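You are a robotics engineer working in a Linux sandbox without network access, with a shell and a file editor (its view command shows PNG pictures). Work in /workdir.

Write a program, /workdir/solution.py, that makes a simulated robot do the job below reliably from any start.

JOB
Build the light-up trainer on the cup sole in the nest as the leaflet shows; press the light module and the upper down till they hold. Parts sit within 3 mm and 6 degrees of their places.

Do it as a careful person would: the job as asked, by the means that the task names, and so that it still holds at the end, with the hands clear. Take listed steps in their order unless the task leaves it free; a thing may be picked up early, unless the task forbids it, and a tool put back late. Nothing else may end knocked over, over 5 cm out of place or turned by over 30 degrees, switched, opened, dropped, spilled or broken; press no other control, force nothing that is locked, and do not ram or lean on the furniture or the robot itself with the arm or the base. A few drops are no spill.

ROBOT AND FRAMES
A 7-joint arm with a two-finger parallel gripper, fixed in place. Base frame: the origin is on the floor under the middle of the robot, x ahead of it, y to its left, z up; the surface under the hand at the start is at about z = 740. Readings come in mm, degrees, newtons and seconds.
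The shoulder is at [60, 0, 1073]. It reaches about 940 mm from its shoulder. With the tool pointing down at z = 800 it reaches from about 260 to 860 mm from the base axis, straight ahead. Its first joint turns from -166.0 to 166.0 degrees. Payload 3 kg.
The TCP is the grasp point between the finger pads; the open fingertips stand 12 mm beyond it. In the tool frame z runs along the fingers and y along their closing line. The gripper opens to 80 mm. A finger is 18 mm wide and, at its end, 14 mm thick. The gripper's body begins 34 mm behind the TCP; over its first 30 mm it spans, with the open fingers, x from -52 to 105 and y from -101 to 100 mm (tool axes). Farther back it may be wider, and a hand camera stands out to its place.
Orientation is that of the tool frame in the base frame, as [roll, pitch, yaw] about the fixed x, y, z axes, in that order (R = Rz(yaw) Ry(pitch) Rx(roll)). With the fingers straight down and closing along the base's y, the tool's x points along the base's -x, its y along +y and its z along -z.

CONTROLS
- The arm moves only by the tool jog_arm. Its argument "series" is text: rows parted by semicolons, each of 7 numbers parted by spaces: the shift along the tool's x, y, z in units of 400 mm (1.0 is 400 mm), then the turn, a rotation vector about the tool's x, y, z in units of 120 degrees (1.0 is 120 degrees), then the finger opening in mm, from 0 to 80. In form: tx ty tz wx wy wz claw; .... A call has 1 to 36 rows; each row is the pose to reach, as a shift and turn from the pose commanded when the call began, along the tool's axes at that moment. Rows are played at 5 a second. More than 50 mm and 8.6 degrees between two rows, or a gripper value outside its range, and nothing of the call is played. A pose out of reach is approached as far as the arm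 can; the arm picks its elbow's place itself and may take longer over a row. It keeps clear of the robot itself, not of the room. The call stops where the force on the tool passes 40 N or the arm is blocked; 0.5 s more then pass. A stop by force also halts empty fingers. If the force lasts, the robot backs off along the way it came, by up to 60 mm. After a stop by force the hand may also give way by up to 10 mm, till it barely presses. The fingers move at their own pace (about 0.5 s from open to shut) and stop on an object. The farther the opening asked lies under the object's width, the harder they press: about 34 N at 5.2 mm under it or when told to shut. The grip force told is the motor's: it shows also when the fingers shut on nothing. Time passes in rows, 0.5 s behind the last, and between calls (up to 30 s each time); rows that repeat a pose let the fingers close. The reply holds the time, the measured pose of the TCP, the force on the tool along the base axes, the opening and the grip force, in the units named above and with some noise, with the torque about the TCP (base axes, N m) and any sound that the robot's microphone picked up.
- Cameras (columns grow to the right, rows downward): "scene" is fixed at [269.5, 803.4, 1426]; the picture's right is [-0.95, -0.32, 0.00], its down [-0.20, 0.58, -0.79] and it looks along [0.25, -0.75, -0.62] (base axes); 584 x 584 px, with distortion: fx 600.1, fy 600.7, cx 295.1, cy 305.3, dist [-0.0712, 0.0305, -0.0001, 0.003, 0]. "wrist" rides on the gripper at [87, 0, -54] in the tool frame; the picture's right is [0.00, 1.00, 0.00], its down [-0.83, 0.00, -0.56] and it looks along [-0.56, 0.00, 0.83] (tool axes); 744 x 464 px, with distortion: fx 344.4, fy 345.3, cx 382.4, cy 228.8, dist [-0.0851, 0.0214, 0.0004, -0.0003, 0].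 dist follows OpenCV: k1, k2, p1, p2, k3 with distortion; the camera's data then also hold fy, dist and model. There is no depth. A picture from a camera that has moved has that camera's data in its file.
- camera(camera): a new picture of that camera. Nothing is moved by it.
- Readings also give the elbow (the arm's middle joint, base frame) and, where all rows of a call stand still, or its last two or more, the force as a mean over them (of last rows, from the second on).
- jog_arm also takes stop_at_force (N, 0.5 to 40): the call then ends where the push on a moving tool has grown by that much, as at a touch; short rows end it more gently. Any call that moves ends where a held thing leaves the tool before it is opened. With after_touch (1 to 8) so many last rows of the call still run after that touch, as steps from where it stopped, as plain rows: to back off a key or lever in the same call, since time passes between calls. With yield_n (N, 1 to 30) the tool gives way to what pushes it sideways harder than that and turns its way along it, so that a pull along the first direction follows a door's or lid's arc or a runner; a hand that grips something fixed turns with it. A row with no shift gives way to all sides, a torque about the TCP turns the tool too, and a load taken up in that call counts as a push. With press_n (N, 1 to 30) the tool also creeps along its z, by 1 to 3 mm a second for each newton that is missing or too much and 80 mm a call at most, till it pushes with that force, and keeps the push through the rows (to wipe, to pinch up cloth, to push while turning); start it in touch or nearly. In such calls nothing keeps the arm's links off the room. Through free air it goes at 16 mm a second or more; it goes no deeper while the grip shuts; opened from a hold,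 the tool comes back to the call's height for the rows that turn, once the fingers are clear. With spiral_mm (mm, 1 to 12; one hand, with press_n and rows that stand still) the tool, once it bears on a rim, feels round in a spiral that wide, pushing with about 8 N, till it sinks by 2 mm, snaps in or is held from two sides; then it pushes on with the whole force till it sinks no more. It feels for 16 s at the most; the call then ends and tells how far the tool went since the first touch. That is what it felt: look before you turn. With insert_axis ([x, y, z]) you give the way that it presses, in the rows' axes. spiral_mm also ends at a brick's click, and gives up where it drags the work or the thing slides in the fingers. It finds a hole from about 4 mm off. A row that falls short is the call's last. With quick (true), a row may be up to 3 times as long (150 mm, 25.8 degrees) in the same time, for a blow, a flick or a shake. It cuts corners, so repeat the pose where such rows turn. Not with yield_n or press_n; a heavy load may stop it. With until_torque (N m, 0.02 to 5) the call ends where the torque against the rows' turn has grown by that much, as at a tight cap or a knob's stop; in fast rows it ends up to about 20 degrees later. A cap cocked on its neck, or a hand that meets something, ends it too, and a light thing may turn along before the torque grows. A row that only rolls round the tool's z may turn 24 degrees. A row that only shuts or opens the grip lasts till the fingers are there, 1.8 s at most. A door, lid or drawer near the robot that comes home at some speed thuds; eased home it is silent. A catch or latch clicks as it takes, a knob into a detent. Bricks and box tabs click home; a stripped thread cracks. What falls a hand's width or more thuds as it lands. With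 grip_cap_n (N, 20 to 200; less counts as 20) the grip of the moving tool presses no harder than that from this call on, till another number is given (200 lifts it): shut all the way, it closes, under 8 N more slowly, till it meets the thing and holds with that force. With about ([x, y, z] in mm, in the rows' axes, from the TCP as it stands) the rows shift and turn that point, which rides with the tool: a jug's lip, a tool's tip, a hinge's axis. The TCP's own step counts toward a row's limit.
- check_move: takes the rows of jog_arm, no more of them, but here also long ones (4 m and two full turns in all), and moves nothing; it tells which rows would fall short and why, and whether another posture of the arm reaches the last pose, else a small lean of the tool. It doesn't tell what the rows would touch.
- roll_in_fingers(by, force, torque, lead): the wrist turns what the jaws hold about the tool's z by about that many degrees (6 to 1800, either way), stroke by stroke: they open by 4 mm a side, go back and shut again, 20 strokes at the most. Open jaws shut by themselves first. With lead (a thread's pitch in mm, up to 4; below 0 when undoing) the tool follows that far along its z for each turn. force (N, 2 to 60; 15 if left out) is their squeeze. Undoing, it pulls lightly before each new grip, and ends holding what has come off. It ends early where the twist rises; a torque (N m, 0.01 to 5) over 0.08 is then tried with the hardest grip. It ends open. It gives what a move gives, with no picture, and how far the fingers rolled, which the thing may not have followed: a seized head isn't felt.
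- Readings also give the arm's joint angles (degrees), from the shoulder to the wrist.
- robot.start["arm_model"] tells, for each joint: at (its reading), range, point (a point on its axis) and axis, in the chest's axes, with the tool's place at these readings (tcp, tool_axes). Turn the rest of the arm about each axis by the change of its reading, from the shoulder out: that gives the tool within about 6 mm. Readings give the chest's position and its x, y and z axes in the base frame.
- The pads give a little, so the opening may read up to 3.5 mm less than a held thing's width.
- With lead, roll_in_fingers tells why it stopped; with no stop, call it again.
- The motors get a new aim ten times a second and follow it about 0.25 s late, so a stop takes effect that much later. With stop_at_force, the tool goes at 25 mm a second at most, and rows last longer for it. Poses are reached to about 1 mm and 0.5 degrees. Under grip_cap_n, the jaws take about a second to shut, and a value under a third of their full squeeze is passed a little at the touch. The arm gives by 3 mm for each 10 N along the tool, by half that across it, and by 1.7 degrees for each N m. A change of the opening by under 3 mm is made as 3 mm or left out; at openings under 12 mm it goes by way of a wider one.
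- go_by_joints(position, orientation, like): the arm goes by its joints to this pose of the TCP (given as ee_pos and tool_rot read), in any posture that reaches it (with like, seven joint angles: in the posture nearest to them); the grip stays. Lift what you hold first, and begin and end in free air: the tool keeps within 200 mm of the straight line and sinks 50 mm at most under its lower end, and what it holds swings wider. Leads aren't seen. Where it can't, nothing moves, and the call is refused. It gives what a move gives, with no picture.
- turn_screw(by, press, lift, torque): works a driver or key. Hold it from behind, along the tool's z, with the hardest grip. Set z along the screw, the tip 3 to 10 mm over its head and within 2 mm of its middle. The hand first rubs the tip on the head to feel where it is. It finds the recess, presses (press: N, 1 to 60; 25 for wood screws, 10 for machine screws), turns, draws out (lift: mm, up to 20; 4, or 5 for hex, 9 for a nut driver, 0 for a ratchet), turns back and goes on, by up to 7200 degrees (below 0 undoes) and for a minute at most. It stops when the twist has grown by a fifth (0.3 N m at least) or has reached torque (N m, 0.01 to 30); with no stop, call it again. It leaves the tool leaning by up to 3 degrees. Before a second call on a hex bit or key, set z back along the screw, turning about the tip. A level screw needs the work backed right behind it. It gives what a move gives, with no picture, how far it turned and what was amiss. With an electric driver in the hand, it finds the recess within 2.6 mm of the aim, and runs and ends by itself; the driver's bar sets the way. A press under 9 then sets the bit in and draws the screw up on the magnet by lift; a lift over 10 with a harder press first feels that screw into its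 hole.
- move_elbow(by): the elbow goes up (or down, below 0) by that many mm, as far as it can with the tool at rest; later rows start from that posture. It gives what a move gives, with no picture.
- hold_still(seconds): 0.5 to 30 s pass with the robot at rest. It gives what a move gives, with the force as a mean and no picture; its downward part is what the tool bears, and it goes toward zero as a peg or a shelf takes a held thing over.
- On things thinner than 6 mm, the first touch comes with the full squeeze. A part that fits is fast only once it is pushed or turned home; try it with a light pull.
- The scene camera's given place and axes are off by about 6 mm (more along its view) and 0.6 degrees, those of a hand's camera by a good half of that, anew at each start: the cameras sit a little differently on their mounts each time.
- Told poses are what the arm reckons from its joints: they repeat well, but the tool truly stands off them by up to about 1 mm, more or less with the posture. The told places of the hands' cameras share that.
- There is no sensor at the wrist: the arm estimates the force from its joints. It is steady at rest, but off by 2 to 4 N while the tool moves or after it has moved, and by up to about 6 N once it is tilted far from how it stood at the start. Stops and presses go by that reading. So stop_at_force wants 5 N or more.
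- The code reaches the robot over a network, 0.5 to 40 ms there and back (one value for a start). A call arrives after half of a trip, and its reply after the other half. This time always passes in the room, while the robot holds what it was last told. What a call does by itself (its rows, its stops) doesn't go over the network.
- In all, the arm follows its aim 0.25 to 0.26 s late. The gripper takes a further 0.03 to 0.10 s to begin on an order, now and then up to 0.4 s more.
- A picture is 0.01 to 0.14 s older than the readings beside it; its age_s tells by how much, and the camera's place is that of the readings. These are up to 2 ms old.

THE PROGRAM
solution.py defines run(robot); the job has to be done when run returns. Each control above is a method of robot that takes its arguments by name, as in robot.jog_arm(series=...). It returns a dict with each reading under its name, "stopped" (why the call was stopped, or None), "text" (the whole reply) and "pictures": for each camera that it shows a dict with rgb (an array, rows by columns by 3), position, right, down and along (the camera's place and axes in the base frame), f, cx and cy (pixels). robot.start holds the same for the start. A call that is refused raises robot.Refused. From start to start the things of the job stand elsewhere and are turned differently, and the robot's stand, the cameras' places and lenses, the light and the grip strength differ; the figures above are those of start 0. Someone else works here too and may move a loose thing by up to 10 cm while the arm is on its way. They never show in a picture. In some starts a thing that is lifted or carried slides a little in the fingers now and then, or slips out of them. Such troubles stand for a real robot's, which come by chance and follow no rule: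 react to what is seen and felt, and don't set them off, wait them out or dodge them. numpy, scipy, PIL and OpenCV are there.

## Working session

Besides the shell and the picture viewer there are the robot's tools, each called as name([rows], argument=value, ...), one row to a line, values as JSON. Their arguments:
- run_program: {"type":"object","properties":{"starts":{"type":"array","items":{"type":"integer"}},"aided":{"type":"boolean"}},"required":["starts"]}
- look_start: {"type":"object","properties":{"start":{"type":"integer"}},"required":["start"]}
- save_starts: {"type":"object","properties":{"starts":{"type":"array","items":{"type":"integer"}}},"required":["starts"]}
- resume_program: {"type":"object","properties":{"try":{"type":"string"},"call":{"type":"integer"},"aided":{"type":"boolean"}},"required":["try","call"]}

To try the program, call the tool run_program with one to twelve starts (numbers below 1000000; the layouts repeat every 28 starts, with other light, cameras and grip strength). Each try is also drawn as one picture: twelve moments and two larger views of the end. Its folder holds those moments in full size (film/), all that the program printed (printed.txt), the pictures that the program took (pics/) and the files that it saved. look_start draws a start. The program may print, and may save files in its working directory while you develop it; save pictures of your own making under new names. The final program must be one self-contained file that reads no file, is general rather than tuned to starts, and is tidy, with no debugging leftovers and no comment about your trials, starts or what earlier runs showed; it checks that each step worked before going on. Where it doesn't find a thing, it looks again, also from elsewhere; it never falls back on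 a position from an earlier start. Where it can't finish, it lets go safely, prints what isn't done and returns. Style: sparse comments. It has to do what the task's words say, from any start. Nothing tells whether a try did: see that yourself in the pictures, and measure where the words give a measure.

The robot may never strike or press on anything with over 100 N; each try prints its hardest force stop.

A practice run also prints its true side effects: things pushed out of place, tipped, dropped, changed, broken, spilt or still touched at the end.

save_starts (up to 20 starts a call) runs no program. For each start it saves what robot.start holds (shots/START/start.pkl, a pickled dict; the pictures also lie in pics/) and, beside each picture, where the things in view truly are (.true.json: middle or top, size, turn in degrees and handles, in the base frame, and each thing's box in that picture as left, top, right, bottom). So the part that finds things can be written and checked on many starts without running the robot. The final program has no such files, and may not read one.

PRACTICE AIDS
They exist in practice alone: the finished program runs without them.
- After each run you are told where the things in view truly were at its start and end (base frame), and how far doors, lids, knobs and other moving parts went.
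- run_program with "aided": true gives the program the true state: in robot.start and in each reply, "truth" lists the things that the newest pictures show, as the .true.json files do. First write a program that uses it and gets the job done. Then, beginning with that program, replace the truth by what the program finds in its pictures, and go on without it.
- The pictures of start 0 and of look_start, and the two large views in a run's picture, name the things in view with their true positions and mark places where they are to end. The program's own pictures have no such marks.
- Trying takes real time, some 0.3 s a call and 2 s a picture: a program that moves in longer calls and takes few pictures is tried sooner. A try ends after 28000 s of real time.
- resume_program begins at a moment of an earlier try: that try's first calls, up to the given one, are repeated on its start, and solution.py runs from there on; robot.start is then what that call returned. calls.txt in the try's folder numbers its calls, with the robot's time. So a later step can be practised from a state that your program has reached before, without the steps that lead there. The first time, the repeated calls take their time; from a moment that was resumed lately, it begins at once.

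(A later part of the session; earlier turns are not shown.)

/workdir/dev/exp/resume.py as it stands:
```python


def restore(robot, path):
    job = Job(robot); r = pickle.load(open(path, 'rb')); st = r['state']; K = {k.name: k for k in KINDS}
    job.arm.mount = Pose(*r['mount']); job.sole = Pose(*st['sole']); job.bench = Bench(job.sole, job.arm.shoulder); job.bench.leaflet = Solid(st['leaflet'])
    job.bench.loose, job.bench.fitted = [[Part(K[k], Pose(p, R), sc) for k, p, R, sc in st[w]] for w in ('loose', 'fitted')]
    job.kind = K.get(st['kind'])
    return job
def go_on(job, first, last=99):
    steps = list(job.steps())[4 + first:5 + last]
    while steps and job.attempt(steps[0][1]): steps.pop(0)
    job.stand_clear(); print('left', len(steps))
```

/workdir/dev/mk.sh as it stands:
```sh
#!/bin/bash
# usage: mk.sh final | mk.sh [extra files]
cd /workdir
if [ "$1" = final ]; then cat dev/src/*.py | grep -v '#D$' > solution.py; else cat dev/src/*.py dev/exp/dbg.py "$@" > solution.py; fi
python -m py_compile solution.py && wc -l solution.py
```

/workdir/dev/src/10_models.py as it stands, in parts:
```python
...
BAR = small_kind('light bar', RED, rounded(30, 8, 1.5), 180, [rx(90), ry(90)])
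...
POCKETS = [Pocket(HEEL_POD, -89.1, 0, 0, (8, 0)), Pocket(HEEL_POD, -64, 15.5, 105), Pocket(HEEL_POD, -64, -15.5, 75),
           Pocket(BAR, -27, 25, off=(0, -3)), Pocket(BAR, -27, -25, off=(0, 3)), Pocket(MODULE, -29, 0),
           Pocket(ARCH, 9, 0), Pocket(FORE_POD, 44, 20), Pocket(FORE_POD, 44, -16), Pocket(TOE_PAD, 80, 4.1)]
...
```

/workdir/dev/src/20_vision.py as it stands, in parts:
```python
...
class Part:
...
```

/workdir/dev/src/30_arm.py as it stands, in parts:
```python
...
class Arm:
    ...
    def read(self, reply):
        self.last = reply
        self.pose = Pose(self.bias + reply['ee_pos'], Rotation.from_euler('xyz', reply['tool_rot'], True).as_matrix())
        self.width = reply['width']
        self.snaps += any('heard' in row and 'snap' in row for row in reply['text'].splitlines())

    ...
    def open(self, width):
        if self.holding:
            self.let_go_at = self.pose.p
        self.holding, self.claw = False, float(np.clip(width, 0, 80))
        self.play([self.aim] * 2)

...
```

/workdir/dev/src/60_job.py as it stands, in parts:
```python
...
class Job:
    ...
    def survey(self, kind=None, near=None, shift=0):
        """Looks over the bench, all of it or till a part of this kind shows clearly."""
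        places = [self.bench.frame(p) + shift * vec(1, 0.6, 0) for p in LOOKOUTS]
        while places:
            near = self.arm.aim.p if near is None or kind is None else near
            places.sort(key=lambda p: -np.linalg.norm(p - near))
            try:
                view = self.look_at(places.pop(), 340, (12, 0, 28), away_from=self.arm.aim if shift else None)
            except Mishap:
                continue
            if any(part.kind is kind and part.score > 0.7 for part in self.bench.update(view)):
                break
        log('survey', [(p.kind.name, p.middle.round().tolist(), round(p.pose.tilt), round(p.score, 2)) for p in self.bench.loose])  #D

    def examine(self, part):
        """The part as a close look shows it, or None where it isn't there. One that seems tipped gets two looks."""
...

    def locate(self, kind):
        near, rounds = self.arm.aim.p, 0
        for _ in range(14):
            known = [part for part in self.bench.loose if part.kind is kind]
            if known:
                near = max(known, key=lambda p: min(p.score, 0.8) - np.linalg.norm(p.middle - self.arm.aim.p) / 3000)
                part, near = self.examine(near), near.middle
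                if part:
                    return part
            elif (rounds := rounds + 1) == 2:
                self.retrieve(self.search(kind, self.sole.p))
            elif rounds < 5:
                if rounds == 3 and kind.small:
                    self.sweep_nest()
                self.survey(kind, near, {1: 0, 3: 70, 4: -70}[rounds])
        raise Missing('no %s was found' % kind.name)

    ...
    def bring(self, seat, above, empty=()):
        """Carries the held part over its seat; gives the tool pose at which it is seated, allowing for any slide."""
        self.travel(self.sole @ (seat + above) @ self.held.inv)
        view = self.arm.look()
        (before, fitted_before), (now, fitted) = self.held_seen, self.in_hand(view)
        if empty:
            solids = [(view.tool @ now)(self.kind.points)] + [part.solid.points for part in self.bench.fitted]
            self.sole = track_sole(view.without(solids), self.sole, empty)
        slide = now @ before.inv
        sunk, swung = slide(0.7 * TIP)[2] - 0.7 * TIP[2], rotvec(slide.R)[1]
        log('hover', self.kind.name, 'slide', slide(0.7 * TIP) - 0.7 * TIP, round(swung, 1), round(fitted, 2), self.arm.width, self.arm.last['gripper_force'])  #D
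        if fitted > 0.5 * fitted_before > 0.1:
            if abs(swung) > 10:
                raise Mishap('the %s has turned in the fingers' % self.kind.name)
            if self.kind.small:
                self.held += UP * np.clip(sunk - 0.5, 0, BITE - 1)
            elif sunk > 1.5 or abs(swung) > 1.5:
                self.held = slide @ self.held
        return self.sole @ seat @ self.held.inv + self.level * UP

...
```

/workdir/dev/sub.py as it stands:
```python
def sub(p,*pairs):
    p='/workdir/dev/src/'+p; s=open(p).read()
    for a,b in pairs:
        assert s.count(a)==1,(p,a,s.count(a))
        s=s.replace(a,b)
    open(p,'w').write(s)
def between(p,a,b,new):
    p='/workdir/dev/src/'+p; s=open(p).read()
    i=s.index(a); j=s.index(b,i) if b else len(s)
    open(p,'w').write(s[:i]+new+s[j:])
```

```bash
cd /workdir; cat > dev/e.py <<'EOF'
exec(open('/workdir/dev/sub.py').read())
sub('60_job.py',
("""            except Mishap:
                if not views:
                    raise
                break
""","""            except Mishap:
                break
"""),
("""    def locate(self, kind):
        near, rounds""","""    def locate(self, kind):
        def promise(part):
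            way = np.linalg.norm(part.middle - self.arm.aim.p)
            return min(part.score, 0.8) - way / 3000 + self.setbacks * self.rng.random() / 10

        near, rounds"""),
("""                near = max(known, key=lambda p: min(p.score, 0.8) - np.linalg.norm(p.middle - self.arm.aim.p) / 3000)
                part, near = self.examine(near), near.middle
                if part:
                    return part
""","""                likeliest = max(known, key=promise)
                near = likeliest.middle
                if part := self.examine(likeliest):
                    return part
"""))
EOF
python dev/e.py; cat > dev/exp/x.py <<'EOF'
def run(robot):
    job = restore(robot, '/workdir/runs/056_start324/p40.pkl'); job.arm.claw = 0.0
    job.bench.fitted.append(Part(BAR, job.sole @ POCKETS[3].seat)) if len(job.bench.fitted) < 4 else 0
    go_on(job, 4)
EOF
sed -i "1a import warnings; warnings.simplefilter('ignore')" dev/exp/dbg.py; head -3 dev/exp/dbg.py | cut -c1-80; dev/mk.sh dev/exp/resume.py dev/exp/x.py; tail -3 runs/056_start324/calls.txt
```

```text
import warnings; warnings.simplefilter('ignore')

1912 solution.py
170 261.0 s jog_arm
171 261.0 s camera
172 265.2 s jog_arm
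```

resume_program(try="056_start324", call=171, aided=true)

```text
start 324: the program ran to its end; ended at 740 s after 331 calls; force stops 0; side effects: none; picture: runs/057_start324/film.png
truly, at the start (base frame, mm): heel pod middle [612.0, 440.0, 747.0], turned 96.0 degrees; heel pod middle [625.0, 238.0, 747.0], turned 139.0 degrees; heel pod middle [595.0, 362.0, 747.0], turned 112.0 degrees; forefoot pod middle [623.0, 542.0, 747.0], turned -116.0 degrees; forefoot pod middle [546.0, 145.0, 747.0], turned -65.0 degrees; light bar middle [464.0, 625.0, 747.0], turned -42.0 degrees; light bar middle [416.0, 392.0, 747.0], turned -2.0 degrees; arch support middle [644.0, 305.0, 747.0], turned -55.0 degrees; toe pad middle [746.0, 96.0, 748.0], turned -40.0 degrees; midsole middle [203.0, 524.0, 744.0], turned -31.0 degrees; light module middle [705.0, 384.0, 747.0], turned -22.0 degrees; lasted upper middle [347.0, 837.0, 774.0], turned -167.0 degrees; cup sole middle [470.0, 465.0, 766.0], turned -45.0 degrees
truly, at the end (base frame, mm): lasted upper middle [469.0, 465.0, 836.0], turned -45.0 degrees; cup sole middle [470.0, 465.0, 766.0], turned -45.0 degrees; leaflet middle [706.0, 663.0, 873.0], turned -44.0 degrees
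left 0
```

```bash
cd /workdir; sed -n '/examine midsole/,/sits midsole/p' runs/056_start308/log.txt | cut -c1-200
```

```text
  587 p73 examine midsole [((471.5 297.8 740.0 | 0.0 0.0 91.1), 1.0)]
  591 p74 last look midsole (0.1 -0.4 0.0 | 0.0 0.0 -0.0) [1.   0.9  0.62] opening 56.6
  599 p75 gripped 34.2 held (0.2 0.0 -0.0 | 0.0 0.0 0.0) seen (0.2 -0.0 0.6 | -0.0 -0.1 -0.0) 0.2 N 35.7
  611 p76 hover midsole slide [-0.05 -0.    4.35] 3.9 0.31 33.9 34.9
  617 p76 lower [0. 0.] [ 0.55 -0.02  5.09] tip 15.19
  619 p76   pressed [0.55 0.38 4.79] tip 14.89
  632 p76 lower [1.2 0. ] [ 0.95 -0.02  5.39] tip 15.5
  634 p76   pressed [1.05 0.38 4.89] tip 15.0
  646 p76 lower [0.6 1. ] [0.46 1.28 4.79] tip 14.89
  648 p76   pressed [0.66 1.48 4.39] tip 14.49
  657 p76 lower [-0.6  1. ] [-0.35  0.68  4.79] tip 14.89
  659 p76   pressed [-0.35  0.98  4.79] tip 14.89
  668 p76 lower [-1.2  0. ] [-1.25  0.38  4.59] tip 14.69
  669 p76   pressed [-1.25  0.48  4.19] tip 14.29
  677 p76 lower [-0.6 -1. ] [-0.85 -1.12  4.39] tip 14.49
  679 p76   pressed [-0.75 -0.72  4.19] tip 14.29
  691 p76 lower [ 0.6 -1. ] [ 0.35 -1.12  4.29] tip 14.39
  692 p76   pressed [ 0.15 -0.92  4.19] tip 14.29
  701 p76 lower [0. 0.] [-0.15  0.08  4.19] tip 14.29
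  703 p76   pressed [-0.15  0.38  4.09] tip 14.19
  716 p76 lower [ 1.9 -1.1] [ 1.15 -0.52  4.49] tip 14.6
  718 p76   pressed [ 1.25 -0.32  3.69] tip 13.79
  730 p76 lower [1.9 1.1] [1.05 0.98 3.69] tip 13.79
  732 p76   pressed [1.06 1.48 3.49] tip 13.59
  740 p76 lower [0.  2.2] [-0.04  1.58  3.89] tip 13.99
  742 p76   pressed [-0.04  1.98  3.79] tip 13.89
  756 p76 lower [-1.9  1.1] [-1.84  1.08  5.59] tip 15.7
  758 p76   pressed [-1.94  1.28  3.09] tip 13.19
  772 p76 felt [65.   0.  16.4] 0.24 0.15
  781 p76 felt [-70.    0.   16.4] 0.24 0.35
  785 p77 sits midsole (-1.5 0.2 0.0 | 0.0 0.0 0.2) 0.56 1.0 [('midso', 0, 2, 13, 0, 0), ('cup s', 1, 1, 5, 0, 0)]
```

```bash
cd /workdir; for f in runs/04[168]_*/log.txt runs/056_*/log.txt; do grep -B1 'hover midsole' $f | awk '/gripped/{printf "%s ", $(NF-2)} /hover/{sub(/.*slide/,""); print}' ; done | tr '\n' ';' | sed 's/  */ /g'; echo; for f in runs/04[168]_*/log.txt runs/056_*/log.txt; do grep -B1 'hover lasted' $f | awk '/gripped/{printf "%s ", $(NF-2)} /hover/{sub(/.*slide/,""); print}' ; done | tr '\n' ';' | sed 's/  */ /g'
```

```text
0.28 [ 0. -0. 0.15] -0.1 0.28 34.3 36.8;0.08 [0.03 0. 1.02] 1.2 0.1 34.6 35.5;0.26 [-0. -0. 0.13] 0.3 0.26 34.4 33.2;0.17 [-0. 0. 0.05] -0.0 0.18 34.5 32.5;0.32 [-0.01 0. -0.19] 0.3 0.33 34.8 29.1;0.19 [0. 0. 0.06] 0.0 0.17 34.2 36.8;0.36 [-0.01 -0. 0.02] 0.3 0.33 35.1 24.2;0.39 [-0. 0. -0.14] 0.2 0.39 33.9 36.5;0.19 [-0.01 0. -0.6 ] 0.2 0.13 34.3 34.6;0.33 [-0.05 -0. 1.68] 1.8 0.38 33.8 39.5;0.31 [-0.01 0. -0.43] 0.4 0.3 34.7 31.4;0.21 [0. 0. 0.01] -0.2 0.2 34.5 32.9;0.33 [-0.04 -0. -0.66] 1.0 0.24 34.2 31.1;0.24 [-0. 0. 0.09] 0.1 0.24 34.1 40.9;0.38 [-0.01 -0. -0.31] 0.5 0.29 34.6 27.1;0.38 [0. 0. 0.04] -0.1 0.39 34.1 38.5;0.3 [-0.01 0. -0.44] 0.3 0.37 34.8 24.6;0.24 [-0.01 0. -0.34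] 0.3 0.27 35.2 22.6;0.33 [-0. -0. -0.02] 0.2 0.33 34.2 31.0;0.22 [ 0. -0. -0.13] 0.4 0.24 34.0 38.0;0.3 [-0. -0. -0.05] 0.1 0.29 34.5 31.2;0.32 [-0. -0. 0.1] 0.1 0.33 34.2 36.7;0.2 [-0.05 -0. 4.35] 3.9 0.31 33.9 34.9;0.28 [-0.01 -0. 0.06] 0.2 0.28 34.4 32.6;0.3 [-0. -0. -0.03] 0.3 0.28 34.6 27.2;0.25 [-0.01 0. -0.21] 0.2 0.27 34.3 37.4;0.28 [ 0. -0. 0.03] -0.0 0.31 33.8 35.1;0.39 [-0. -0. -0.22] 0.1 0.35 34.3 33.9;
0.4 [-0. 0. 0.18] -0.1 0.4 60.9 38.0;0.42 [ 0.01 0. -0.98] 0.4 0.44 60.8 36.6;0.6 [ 0.01 0. -0.82] 0.3 0.6 60.9 40.1;0.32 [-0. 0. 0.03] -0.0 0.31 61.0 34.9;0.48 [-0. -0. 0.16] -0.1 0.44 60.8 31.5;0.48 [-0. -0. 0.03] -0.2 0.43 60.8 30.1;0.6 [ 0. -0. -0.04] 0.1 0.5 60.9 39.1;0.48 [-0. -0. 0.15] -0.0 0.43 60.9 36.0;0.32 [-0. 0. -0.09] -0.0 0.47 60.8 41.6;0.54 [0. 0. 0.03] 0.0 0.52 61.0 31.9;0.37 [ 0. 0. -1.07] 0.0 0.43 60.9 27.5;0.45 [-0. -0. 0.17] -0.2 0.39 60.8 34.9;0.41 [0. 0. 0.11] 0.1 0.32 60.8 34.5;0.5 [ 0. -0. 0.07] 0.0 0.47 60.9 27.5;0.65 [ 0. -0. -0.] 0.1 0.62 60.9 40.1;0.49 [ 0. 0. -0.01] 0.0 0.47 61.0 24.4;0.6 [-0. 0. 0.02] 0.0 0.57 60.8 28.4;0.42 [-0. -0. 0.1] -0.2 0.41 60.9 31.4;0.42 [-0.01 -0. 0.28] -0.2 0.37 61.0 32.4;0.62 [ 0. -0. 0.02] 0.2 0.54 60.9 38.1;0.48 [ 0. -0. -0.05] 0.3 0.44 60.9 37.8;0.42 [ 0. -0. 0.07] 0.0 0.39 60.9 37.9;0.43 [-0. -0. 0.16] -0.3 0.34 60.8 33.7;0.43 [-0. 0. 0.07] -0.2 0.37 60.9 25.7;0.44 [-0. 0. 0.11] -0.0 0.41 60.8 39.1;0.42 [-0. 0. 0.26] -0.3 0.34 60.8 36.3;0.29 [-0. 0. 0.02] -0.1 0.29 61.0 28.1;
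```

```bash
cd /workdir; cat > dev/e.py <<'EOF'
exec(open('/workdir/dev/sub.py').read())
sub('60_job.py',("if fitted > 0.5 * fitted_before > 0.1:","if fitted > max(0.5 * fitted_before, 0.09):"))
EOF
python dev/e.py; dev/mk.sh
```

```text
1896 solution.py
```

run_program(starts=[411,412,413,414,415,416,417,418,419,420,421,422], aided=true)

```text
start 411: the program ran to its end; ended at 846 s after 566 calls; force stops 0; side effects: none; picture: runs/058_start411/film.png
truly, at the start (base frame, mm): heel pod middle [505.0, -28.0, 747.0], turned -51.0 degrees; heel pod middle [681.0, -244.0, 747.0], turned 142.0 degrees; heel pod middle [344.0, -97.0, 747.0], turned 57.0 degrees; forefoot pod middle [629.0, -71.0, 747.0], turned -92.0 degrees; forefoot pod middle [709.0, -1.0, 747.0], turned -35.0 degrees; light bar middle [582.0, -200.0, 747.0], turned -150.0 degrees; light bar middle [543.0, -116.0, 747.0], turned -150.0 degrees; arch support middle [708.0, 99.0, 747.0], turned 10.0 degrees; toe pad middle [758.0, -205.0, 748.0], turned 33.0 degrees; midsole middle [445.0, 323.0, 744.0], turned -20.0 degrees; light module middle [816.0, -168.0, 747.0], turned 10.0 degrees; lasted upper middle [787.0, 445.0, 774.0], turned 84.0 degrees; cup sole middle [611.0, 97.0, 766.0], turned -90.0 degrees
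truly, at the end (base frame, mm): lasted upper middle [611.0, 97.0, 836.0], turned -90.0 degrees; cup sole middle [611.0, 97.0, 766.0], turned -90.0 degrees; leaflet middle [919.0, 96.0, 873.0], turned -93.0 degrees
The trainer is built.

start 412: the program ran to its end; ended at 934 s after 602 calls; force stops 0; side effects: none; picture: runs/058_start412/film.png
truly, at the start (base frame, mm): heel pod middle [269.0, 399.0, 747.0], turned -4.0 degrees; heel pod middle [688.0, 471.0, 747.0], turned -84.0 degrees; heel pod middle [345.0, 293.0, 747.0], turned -5.0 degrees; forefoot pod middle [576.0, 304.0, 747.0], turned -137.0 degrees; forefoot pod middle [399.0, 310.0, 747.0], turned 149.0 degrees; light bar middle [776.0, 494.0, 747.0], turned 171.0 degrees; light bar middle [620.0, 507.0, 747.0], turned -170.0 degrees; arch support middle [698.0, 184.0, 747.0], turned -78.0 degrees; toe pad middle [513.0, 620.0, 748.0], turned -167.0 degrees; midsole middle [46.0, 612.0, 744.0], turned 62.0 degrees; light module middle [616.0, 423.0, 747.0], turned -170.0 degrees; lasted upper middle [229.0, 827.0, 774.0], turned -61.0 degrees; cup sole middle [434.0, 500.0, 766.0], turned -45.0 degrees
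truly, at the end (base frame, mm): lasted upper middle [434.0, 500.0, 836.0], turned -45.0 degrees; cup sole middle [434.0, 500.0, 766.0], turned -45.0 degrees; leaflet middle [657.0, 727.0, 873.0], turned -45.0 degrees
Trouble: the part left the fingers
Trouble: the light bar could not be taken where it lay
Trouble: the light bar could not be taken where it lay
Trouble: the part left the fingers
The trainer is built.

start 413: the program ran to its end; ended at 749 s after 504 calls; force stops 0; side effects: none; picture: runs/058_start413/film.png
truly, at the start (base frame, mm): heel pod middle [414.0, 308.0, 747.0], turned 34.0 degrees; heel pod middle [616.0, 382.0, 747.0], turned 66.0 degrees; heel pod middle [526.0, 527.0, 747.0], turned 13.0 degrees; forefoot pod middle [651.0, 503.0, 747.0], turned 9.0 degrees; forefoot pod middle [447.0, 611.0, 747.0], turned -87.0 degrees; light bar middle [504.0, 578.0, 747.0], turned 146.0 degrees; light bar middle [634.0, 274.0, 747.0], turned -169.0 degrees; arch support middle [690.0, 423.0, 747.0], turned 77.0 degrees; toe pad middle [576.0, 449.0, 748.0], turned 15.0 degrees; midsole middle [161.0, 662.0, 744.0], turned -42.0 degrees; light module middle [582.0, 297.0, 747.0], turned 179.0 degrees; lasted upper middle [281.0, 825.0, 774.0], turned 149.0 degrees; side ring middle [784.0, 63.0, 750.0], turned -47.0 degrees
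truly, at the end (base frame, mm): lasted upper middle [398.0, 536.0, 836.0], turned -45.0 degrees; cup sole middle [398.0, 536.0, 766.0], turned -45.0 degrees; leaflet middle [621.0, 763.0, 873.0], turned -45.0 degrees
Trouble: the fingers missed the light bar
The trainer is built.

start 414: the program ran to its end; ended at 718 s after 481 calls; force stops 0; side effects: none; picture: runs/058_start414/film.png
truly, at the start (base frame, mm): heel pod middle [664.0, -316.0, 747.0], turned -116.0 degrees; heel pod middle [558.0, -117.0, 747.0], turned 145.0 degrees; heel pod middle [701.0, -264.0, 747.0], turned 89.0 degrees; forefoot pod middle [436.0, -162.0, 747.0], turned 157.0 degrees; forefoot pod middle [738.0, -23.0, 747.0], turned -81.0 degrees; light bar middle [473.0, 157.0, 747.0], turned -73.0 degrees; light bar middle [830.0, -331.0, 747.0], turned 66.0 degrees; arch support middle [474.0, -262.0, 747.0], turned 68.0 degrees; toe pad middle [561.0, -221.0, 748.0], turned 12.0 degrees; midsole middle [380.0, 314.0, 744.0], turned -90.0 degrees; light module middle [484.0, -379.0, 747.0], turned 24.0 degrees; lasted upper middle [688.0, 448.0, 774.0], turned -66.0 degrees; cup sole middle [611.0, 47.0, 766.0], turned -90.0 degrees
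truly, at the end (base frame, mm): lasted upper middle [610.0, 47.0, 836.0], turned -90.0 degrees; cup sole middle [610.0, 47.0, 766.0], turned -90.0 degrees; leaflet middle [920.0, -12.0, 873.0], turned -93.0 degrees
The trainer is built.

start 415: the program ran to its end; ended at 713 s after 507 calls; force stops 0; side effects: none; picture: runs/058_start415/film.png
truly, at the start (base frame, mm): heel pod middle [543.0, 577.0, 747.0], turned -15.0 degrees; heel pod middle [647.0, 330.0, 747.0], turned 73.0 degrees; heel pod middle [399.0, 384.0, 747.0], turned -145.0 degrees; forefoot pod middle [411.0, 268.0, 747.0], turned -129.0 degrees; forefoot pod middle [262.0, 408.0, 747.0], turned -21.0 degrees; light bar middle [615.0, 410.0, 747.0], turned 168.0 degrees; light bar middle [688.0, 428.0, 747.0], turned -122.0 degrees; arch support middle [598.0, 550.0, 747.0], turned 23.0 degrees; toe pad middle [450.0, 353.0, 748.0], turned -17.0 degrees; midsole middle [120.0, 514.0, 744.0], turned 67.0 degrees; light module middle [730.0, 350.0, 747.0], turned 166.0 degrees; lasted upper middle [349.0, 738.0, 773.0], turned 133.0 degrees; cup sole middle [434.0, 500.0, 766.0], turned -45.0 degrees
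truly, at the end (base frame, mm): lasted upper middle [434.0, 500.0, 836.0], turned -45.0 degrees; cup sole middle [434.0, 500.0, 766.0], turned -45.0 degrees; leaflet middle [657.0, 727.0, 873.0], turned -45.0 degrees
The trainer is built.

start 416: the program ran to its end; ended at 1099 s after 543 calls; force stops 0; side effects: none; picture: runs/058_start416/film.png
truly, at the start (base frame, mm): heel pod middle [489.0, 362.0, 747.0], turned -176.0 degrees; heel pod middle [605.0, 607.0, 747.0], turned 46.0 degrees; heel pod middle [672.0, 486.0, 747.0], turned 171.0 degrees; forefoot pod middle [365.0, 343.0, 747.0], turned -76.0 degrees; forefoot pod middle [716.0, 97.0, 747.0], turned -18.0 degrees; light bar middle [658.0, 242.0, 747.0], turned 143.0 degrees; light bar middle [593.0, 258.0, 747.0], turned 41.0 degrees; arch support middle [719.0, 344.0, 747.0], turned -53.0 degrees; toe pad middle [808.0, 396.0, 748.0], turned -167.0 degrees; midsole middle [121.0, 608.0, 744.0], turned -122.0 degrees; light module middle [466.0, 281.0, 747.0], turned 154.0 degrees; lasted upper middle [446.0, 764.0, 774.0], turned 134.0 degrees; cup sole middle [505.0, 500.0, 766.0], turned -45.0 degrees
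truly, at the end (base frame, mm): heel pod middle [447.0, 535.0, 762.0], turned -167.0 degrees; heel pod middle [441.0, 564.0, 762.0], turned 146.0 degrees; heel pod middle [469.0, 557.0, 762.0], turned 144.0 degrees; forefoot pod middle [365.0, 343.0, 747.0], turned -76.0 degrees; forefoot pod middle [716.0, 97.0, 747.0], turned -18.0 degrees; light bar middle [467.0, 502.0, 762.0], turned 135.0 degrees; light bar middle [502.0, 537.0, 763.0], turned 135.0 degrees; arch support middle [719.0, 344.0, 747.0], turned -53.0 degrees; toe pad middle [808.0, 396.0, 748.0], turned -167.0 degrees; midsole middle [121.0, 608.0, 744.0], turned -122.0 degrees; light module middle [482.0, 521.0, 762.0], turned -46.0 degrees; lasted upper middle [446.0, 764.0, 774.0], turned 134.0 degrees; cup sole middle [504.0, 500.0, 766.0], turned -45.0 degrees; leaflet middle [727.0, 727.0, 873.0], turned -45.0 degrees
Trouble: the heel pod is not where it was seen
Trouble: the part left the fingers
Trouble: the part left the fingers
Trouble: the light module does not sit right
Trouble: the light module could not be taken where it lay
Trouble: the light module could not be taken where it lay
Trouble: the light module could not be taken where it lay
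Trouble: the light module could not be taken where it lay
Trouble: the light module could not be taken where it lay
Trouble: the light module could not be taken where it lay
Trouble: the light module could not be taken where it lay
Trouble: the light module could not be taken where it lay
Trouble: the light module could not be taken where it lay
Trouble: the light module could not be taken where it lay
Trouble: the light module could not be taken where it lay
Trouble: the light module could not be taken where it lay
Trouble: the light module could not be taken where it lay
Trouble: the light module could not be taken where it lay
Trouble: the light module could not be taken where it lay
Trouble: the light module could not be taken where it lay
Not done: fitting the light module, fitting the arch support, fitting the forefoot pod, fi

start 417: the program ran to its end; ended at 739 s after 494 calls; force stops 0; side effects: none; picture: runs/058_start417/film.png
truly, at the start (base frame, mm): heel pod middle [849.0, 92.0, 747.0], turned 77.0 degrees; heel pod middle [807.0, 30.0, 747.0], turned 67.0 degrees; heel pod middle [842.0, -182.0, 747.0], turned -172.0 degrees; forefoot pod middle [547.0, 66.0, 747.0], turned -131.0 degrees; forefoot pod middle [662.0, -101.0, 747.0], turned -106.0 degrees; light bar middle [802.0, 198.0, 747.0], turned -162.0 degrees; light bar middle [603.0, -125.0, 747.0], turned 161.0 degrees; arch support middle [540.0, -222.0, 747.0], turned -148.0 degrees; toe pad middle [777.0, -63.0, 748.0], turned 84.0 degrees; midsole middle [465.0, 381.0, 744.0], turned -48.0 degrees; light module middle [559.0, -77.0, 747.0], turned -127.0 degrees; lasted upper middle [747.0, 396.0, 774.0], turned -60.0 degrees; cup sole middle [661.0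, 97.0, 766.0], turned -90.0 degrees
truly, at the end (base frame, mm): lasted upper middle [660.0, 97.0, 836.0], turned -90.0 degrees; cup sole middle [660.0, 97.0, 766.0], turned -90.0 degrees; leaflet middle [979.0, 100.0, 873.0], turned -90.0 degrees
Trouble: the heel pod is not where it was seen
The trainer is built.

start 418: the program ran to its end; ended at 794 s after 539 calls; force stops 0; side effects: none; picture: runs/058_start418/film.png
truly, at the start (base frame, mm): heel pod middle [699.0, 371.0, 747.0], turned 147.0 degrees; heel pod middle [350.0, 315.0, 747.0], turned 52.0 degrees; heel pod middle [715.0, 257.0, 747.0], turned -117.0 degrees; forefoot pod middle [609.0, 289.0, 747.0], turned -124.0 degrees; forefoot pod middle [651.0, 262.0, 747.0], turned 133.0 degrees; light bar middle [775.0, 393.0, 747.0], turned -51.0 degrees; light bar middle [548.0, 562.0, 747.0], turned -78.0 degrees; arch support middle [664.0, 470.0, 747.0], turned -91.0 degrees; toe pad middle [820.0, 255.0, 748.0], turned -136.0 degrees; midsole middle [252.0, 565.0, 744.0], turned -173.0 degrees; light module middle [540.0, 229.0, 747.0], turned -30.0 degrees; lasted upper middle [396.0, 693.0, 774.0], turned -48.0 degrees; cup sole middle [505.0, 429.0, 766.0], turned -45.0 degrees
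truly, at the end (base frame, mm): lasted upper middle [505.0, 430.0, 836.0], turned -45.0 degrees; cup sole middle [505.0, 430.0, 766.0], turned -45.0 degrees; leaflet middle [739.0, 644.0, 873.0], turned -46.0 degrees
The trainer is built.

start 419: the program ran to its end; ended at 1118 s after 716 calls; force stops 0; side effects: none; picture: runs/058_start419/film.png
truly, at the start (base frame, mm): heel pod middle [675.0, 503.0, 747.0], turned 100.0 degrees; heel pod middle [574.0, 378.0, 747.0], turned -180.0 degrees; heel pod middle [652.0, 161.0, 747.0], turned -139.0 degrees; forefoot pod middle [281.0, 498.0, 747.0], turned -29.0 degrees; forefoot pod middle [336.0, 437.0, 747.0], turned -134.0 degrees; light bar middle [554.0, 694.0, 747.0], turned 103.0 degrees; light bar middle [626.0, 340.0, 747.0], turned -127.0 degrees; arch support middle [723.0, 462.0, 747.0], turned -84.0 degrees; toe pad middle [409.0, 475.0, 748.0], turned 14.0 degrees; midsole middle [170.0, 573.0, 744.0], turned -144.0 degrees; light module middle [441.0, 247.0, 747.0], turned -63.0 degrees; lasted upper middle [342.0, 798.0, 774.0], turned -35.0 degrees
truly, at the end (base frame, mm): lasted upper middle [470.0, 536.0, 836.0], turned -45.0 degrees; cup sole middle [470.0, 536.0, 766.0], turned -45.0 degrees; leaflet middle [692.0, 763.0, 873.0], turned -45.0 degrees
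Trouble: the part left the fingers
Trouble: the part left the fingers
Trouble: the part left the fingers
Trouble: the part left the fingers
Trouble: the part left the fingers
The trainer is built.

start 420: the program ran to its end; ended at 764 s after 512 calls; force stops 0; side effects: none; picture: runs/058_start420/film.png
truly, at the start (base frame, mm): heel pod middle [715.0, -16.0, 747.0], turned -103.0 degrees; heel pod middle [791.0, -176.0, 747.0], turned 96.0 degrees; heel pod middle [521.0, -209.0, 747.0], turned 138.0 degrees; forefoot pod middle [468.0, -222.0, 747.0], turned -56.0 degrees; forefoot pod middle [645.0, -246.0, 747.0], turned -31.0 degrees; light bar middle [589.0, -125.0, 747.0], turned 85.0 degrees; light bar middle [489.0, -314.0, 747.0], turned -155.0 degrees; arch support middle [769.0, -222.0, 747.0], turned -67.0 degrees; toe pad middle [741.0, 45.0, 748.0], turned 159.0 degrees; midsole middle [471.0, 299.0, 744.0], turned 91.0 degrees; light module middle [481.0, 123.0, 747.0], turned 67.0 degrees; lasted upper middle [675.0, 348.0, 774.0], turned 114.0 degrees; cup sole middle [611.0, 47.0, 766.0], turned -90.0 degrees
truly, at the end (base frame, mm): lasted upper middle [611.0, 47.0, 836.0], turned -90.0 degrees; cup sole middle [611.0, 46.0, 766.0], turned -90.0 degrees; leaflet middle [932.0, 23.0, 873.0], turned -90.0 degrees
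The trainer is built.

start 421: the program ran to its end; ended at 1432 s after 891 calls; force stops 2, the hardest at 40 N; side effects: none; picture: runs/058_start421/film.png
truly, at the start (base frame, mm): heel pod middle [584.0, 587.0, 747.0], turned -174.0 degrees; heel pod middle [597.0, 372.0, 747.0], turned 144.0 degrees; heel pod middle [431.0, 391.0, 747.0], turned -7.0 degrees; forefoot pod middle [477.0, 623.0, 747.0], turned -59.0 degrees; forefoot pod middle [640.0, 293.0, 747.0], turned 76.0 degrees; light bar middle [409.0, 345.0, 747.0], turned 162.0 degrees; light bar middle [597.0, 158.0, 747.0], turned -170.0 degrees; arch support middle [652.0, 508.0, 747.0], turned -173.0 degrees; toe pad middle [746.0, 433.0, 748.0], turned 11.0 degrees; midsole middle [235.0, 435.0, 744.0], turned 156.0 degrees; light module middle [516.0, 289.0, 747.0], turned -69.0 degrees; lasted upper middle [299.0, 783.0, 774.0], turned 159.0 degrees; cup sole middle [470.0, 465.0, 766.0], turned -45.0 degrees
truly, at the end (base frame, mm): lasted upper middle [469.0, 465.0, 836.0], turned -45.0 degrees; cup sole middle [470.0, 465.0, 766.0], turned -45.0 degrees; leaflet middle [692.0, 692.0, 873.0], turned -45.0 degrees
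Trouble: the heel pod could not be taken where it lay
Trouble: the heel pod could not be taken where it lay
Trouble: the heel pod could not be taken where it lay
Trouble: the part left the fingers
Trouble: the light bar could not be taken where it lay
Trouble: the part left the fingers
Trouble: a pose was out of reach
Trouble: the light bar could not be taken where it lay
Trouble: the light bar could not be taken where it lay
Trouble: the part left the fingers
The trainer is built.

start 422: the program ran to its end; ended at 804 s after 543 calls; force stops 0; side effects: none; picture: runs/058_start422/film.png
truly, at the start (base frame, mm): heel pod middle [438.0, 263.0, 747.0], turned 116.0 degrees; heel pod middle [771.0, 217.0, 747.0], turned -154.0 degrees; heel pod middle [718.0, 314.0, 747.0], turned 145.0 degrees; forefoot pod middle [700.0, 360.0, 747.0], turned 128.0 degrees; forefoot pod middle [663.0, 150.0, 747.0], turned -36.0 degrees; light bar middle [506.0, 165.0, 747.0], turned -37.0 degrees; light bar middle [604.0, 148.0, 747.0], turned 104.0 degrees; arch support middle [812.0, 348.0, 747.0], turned 97.0 degrees; toe pad middle [820.0, 84.0, 748.0], turned -103.0 degrees; midsole middle [396.0, 741.0, 744.0], turned -120.0 degrees; light module middle [649.0, 277.0, 747.0], turned -166.0 degrees; lasted upper middle [620.0, 528.0, 774.0], turned 116.0 degrees
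truly, at the end (base frame, mm): lasted upper middle [540.0, 394.0, 836.0], turned -45.0 degrees; cup sole middle [541.0, 394.0, 766.0], turned -45.0 degrees; leaflet middle [763.0, 621.0, 873.0], turned -45.0 degrees
The trainer is built.
```

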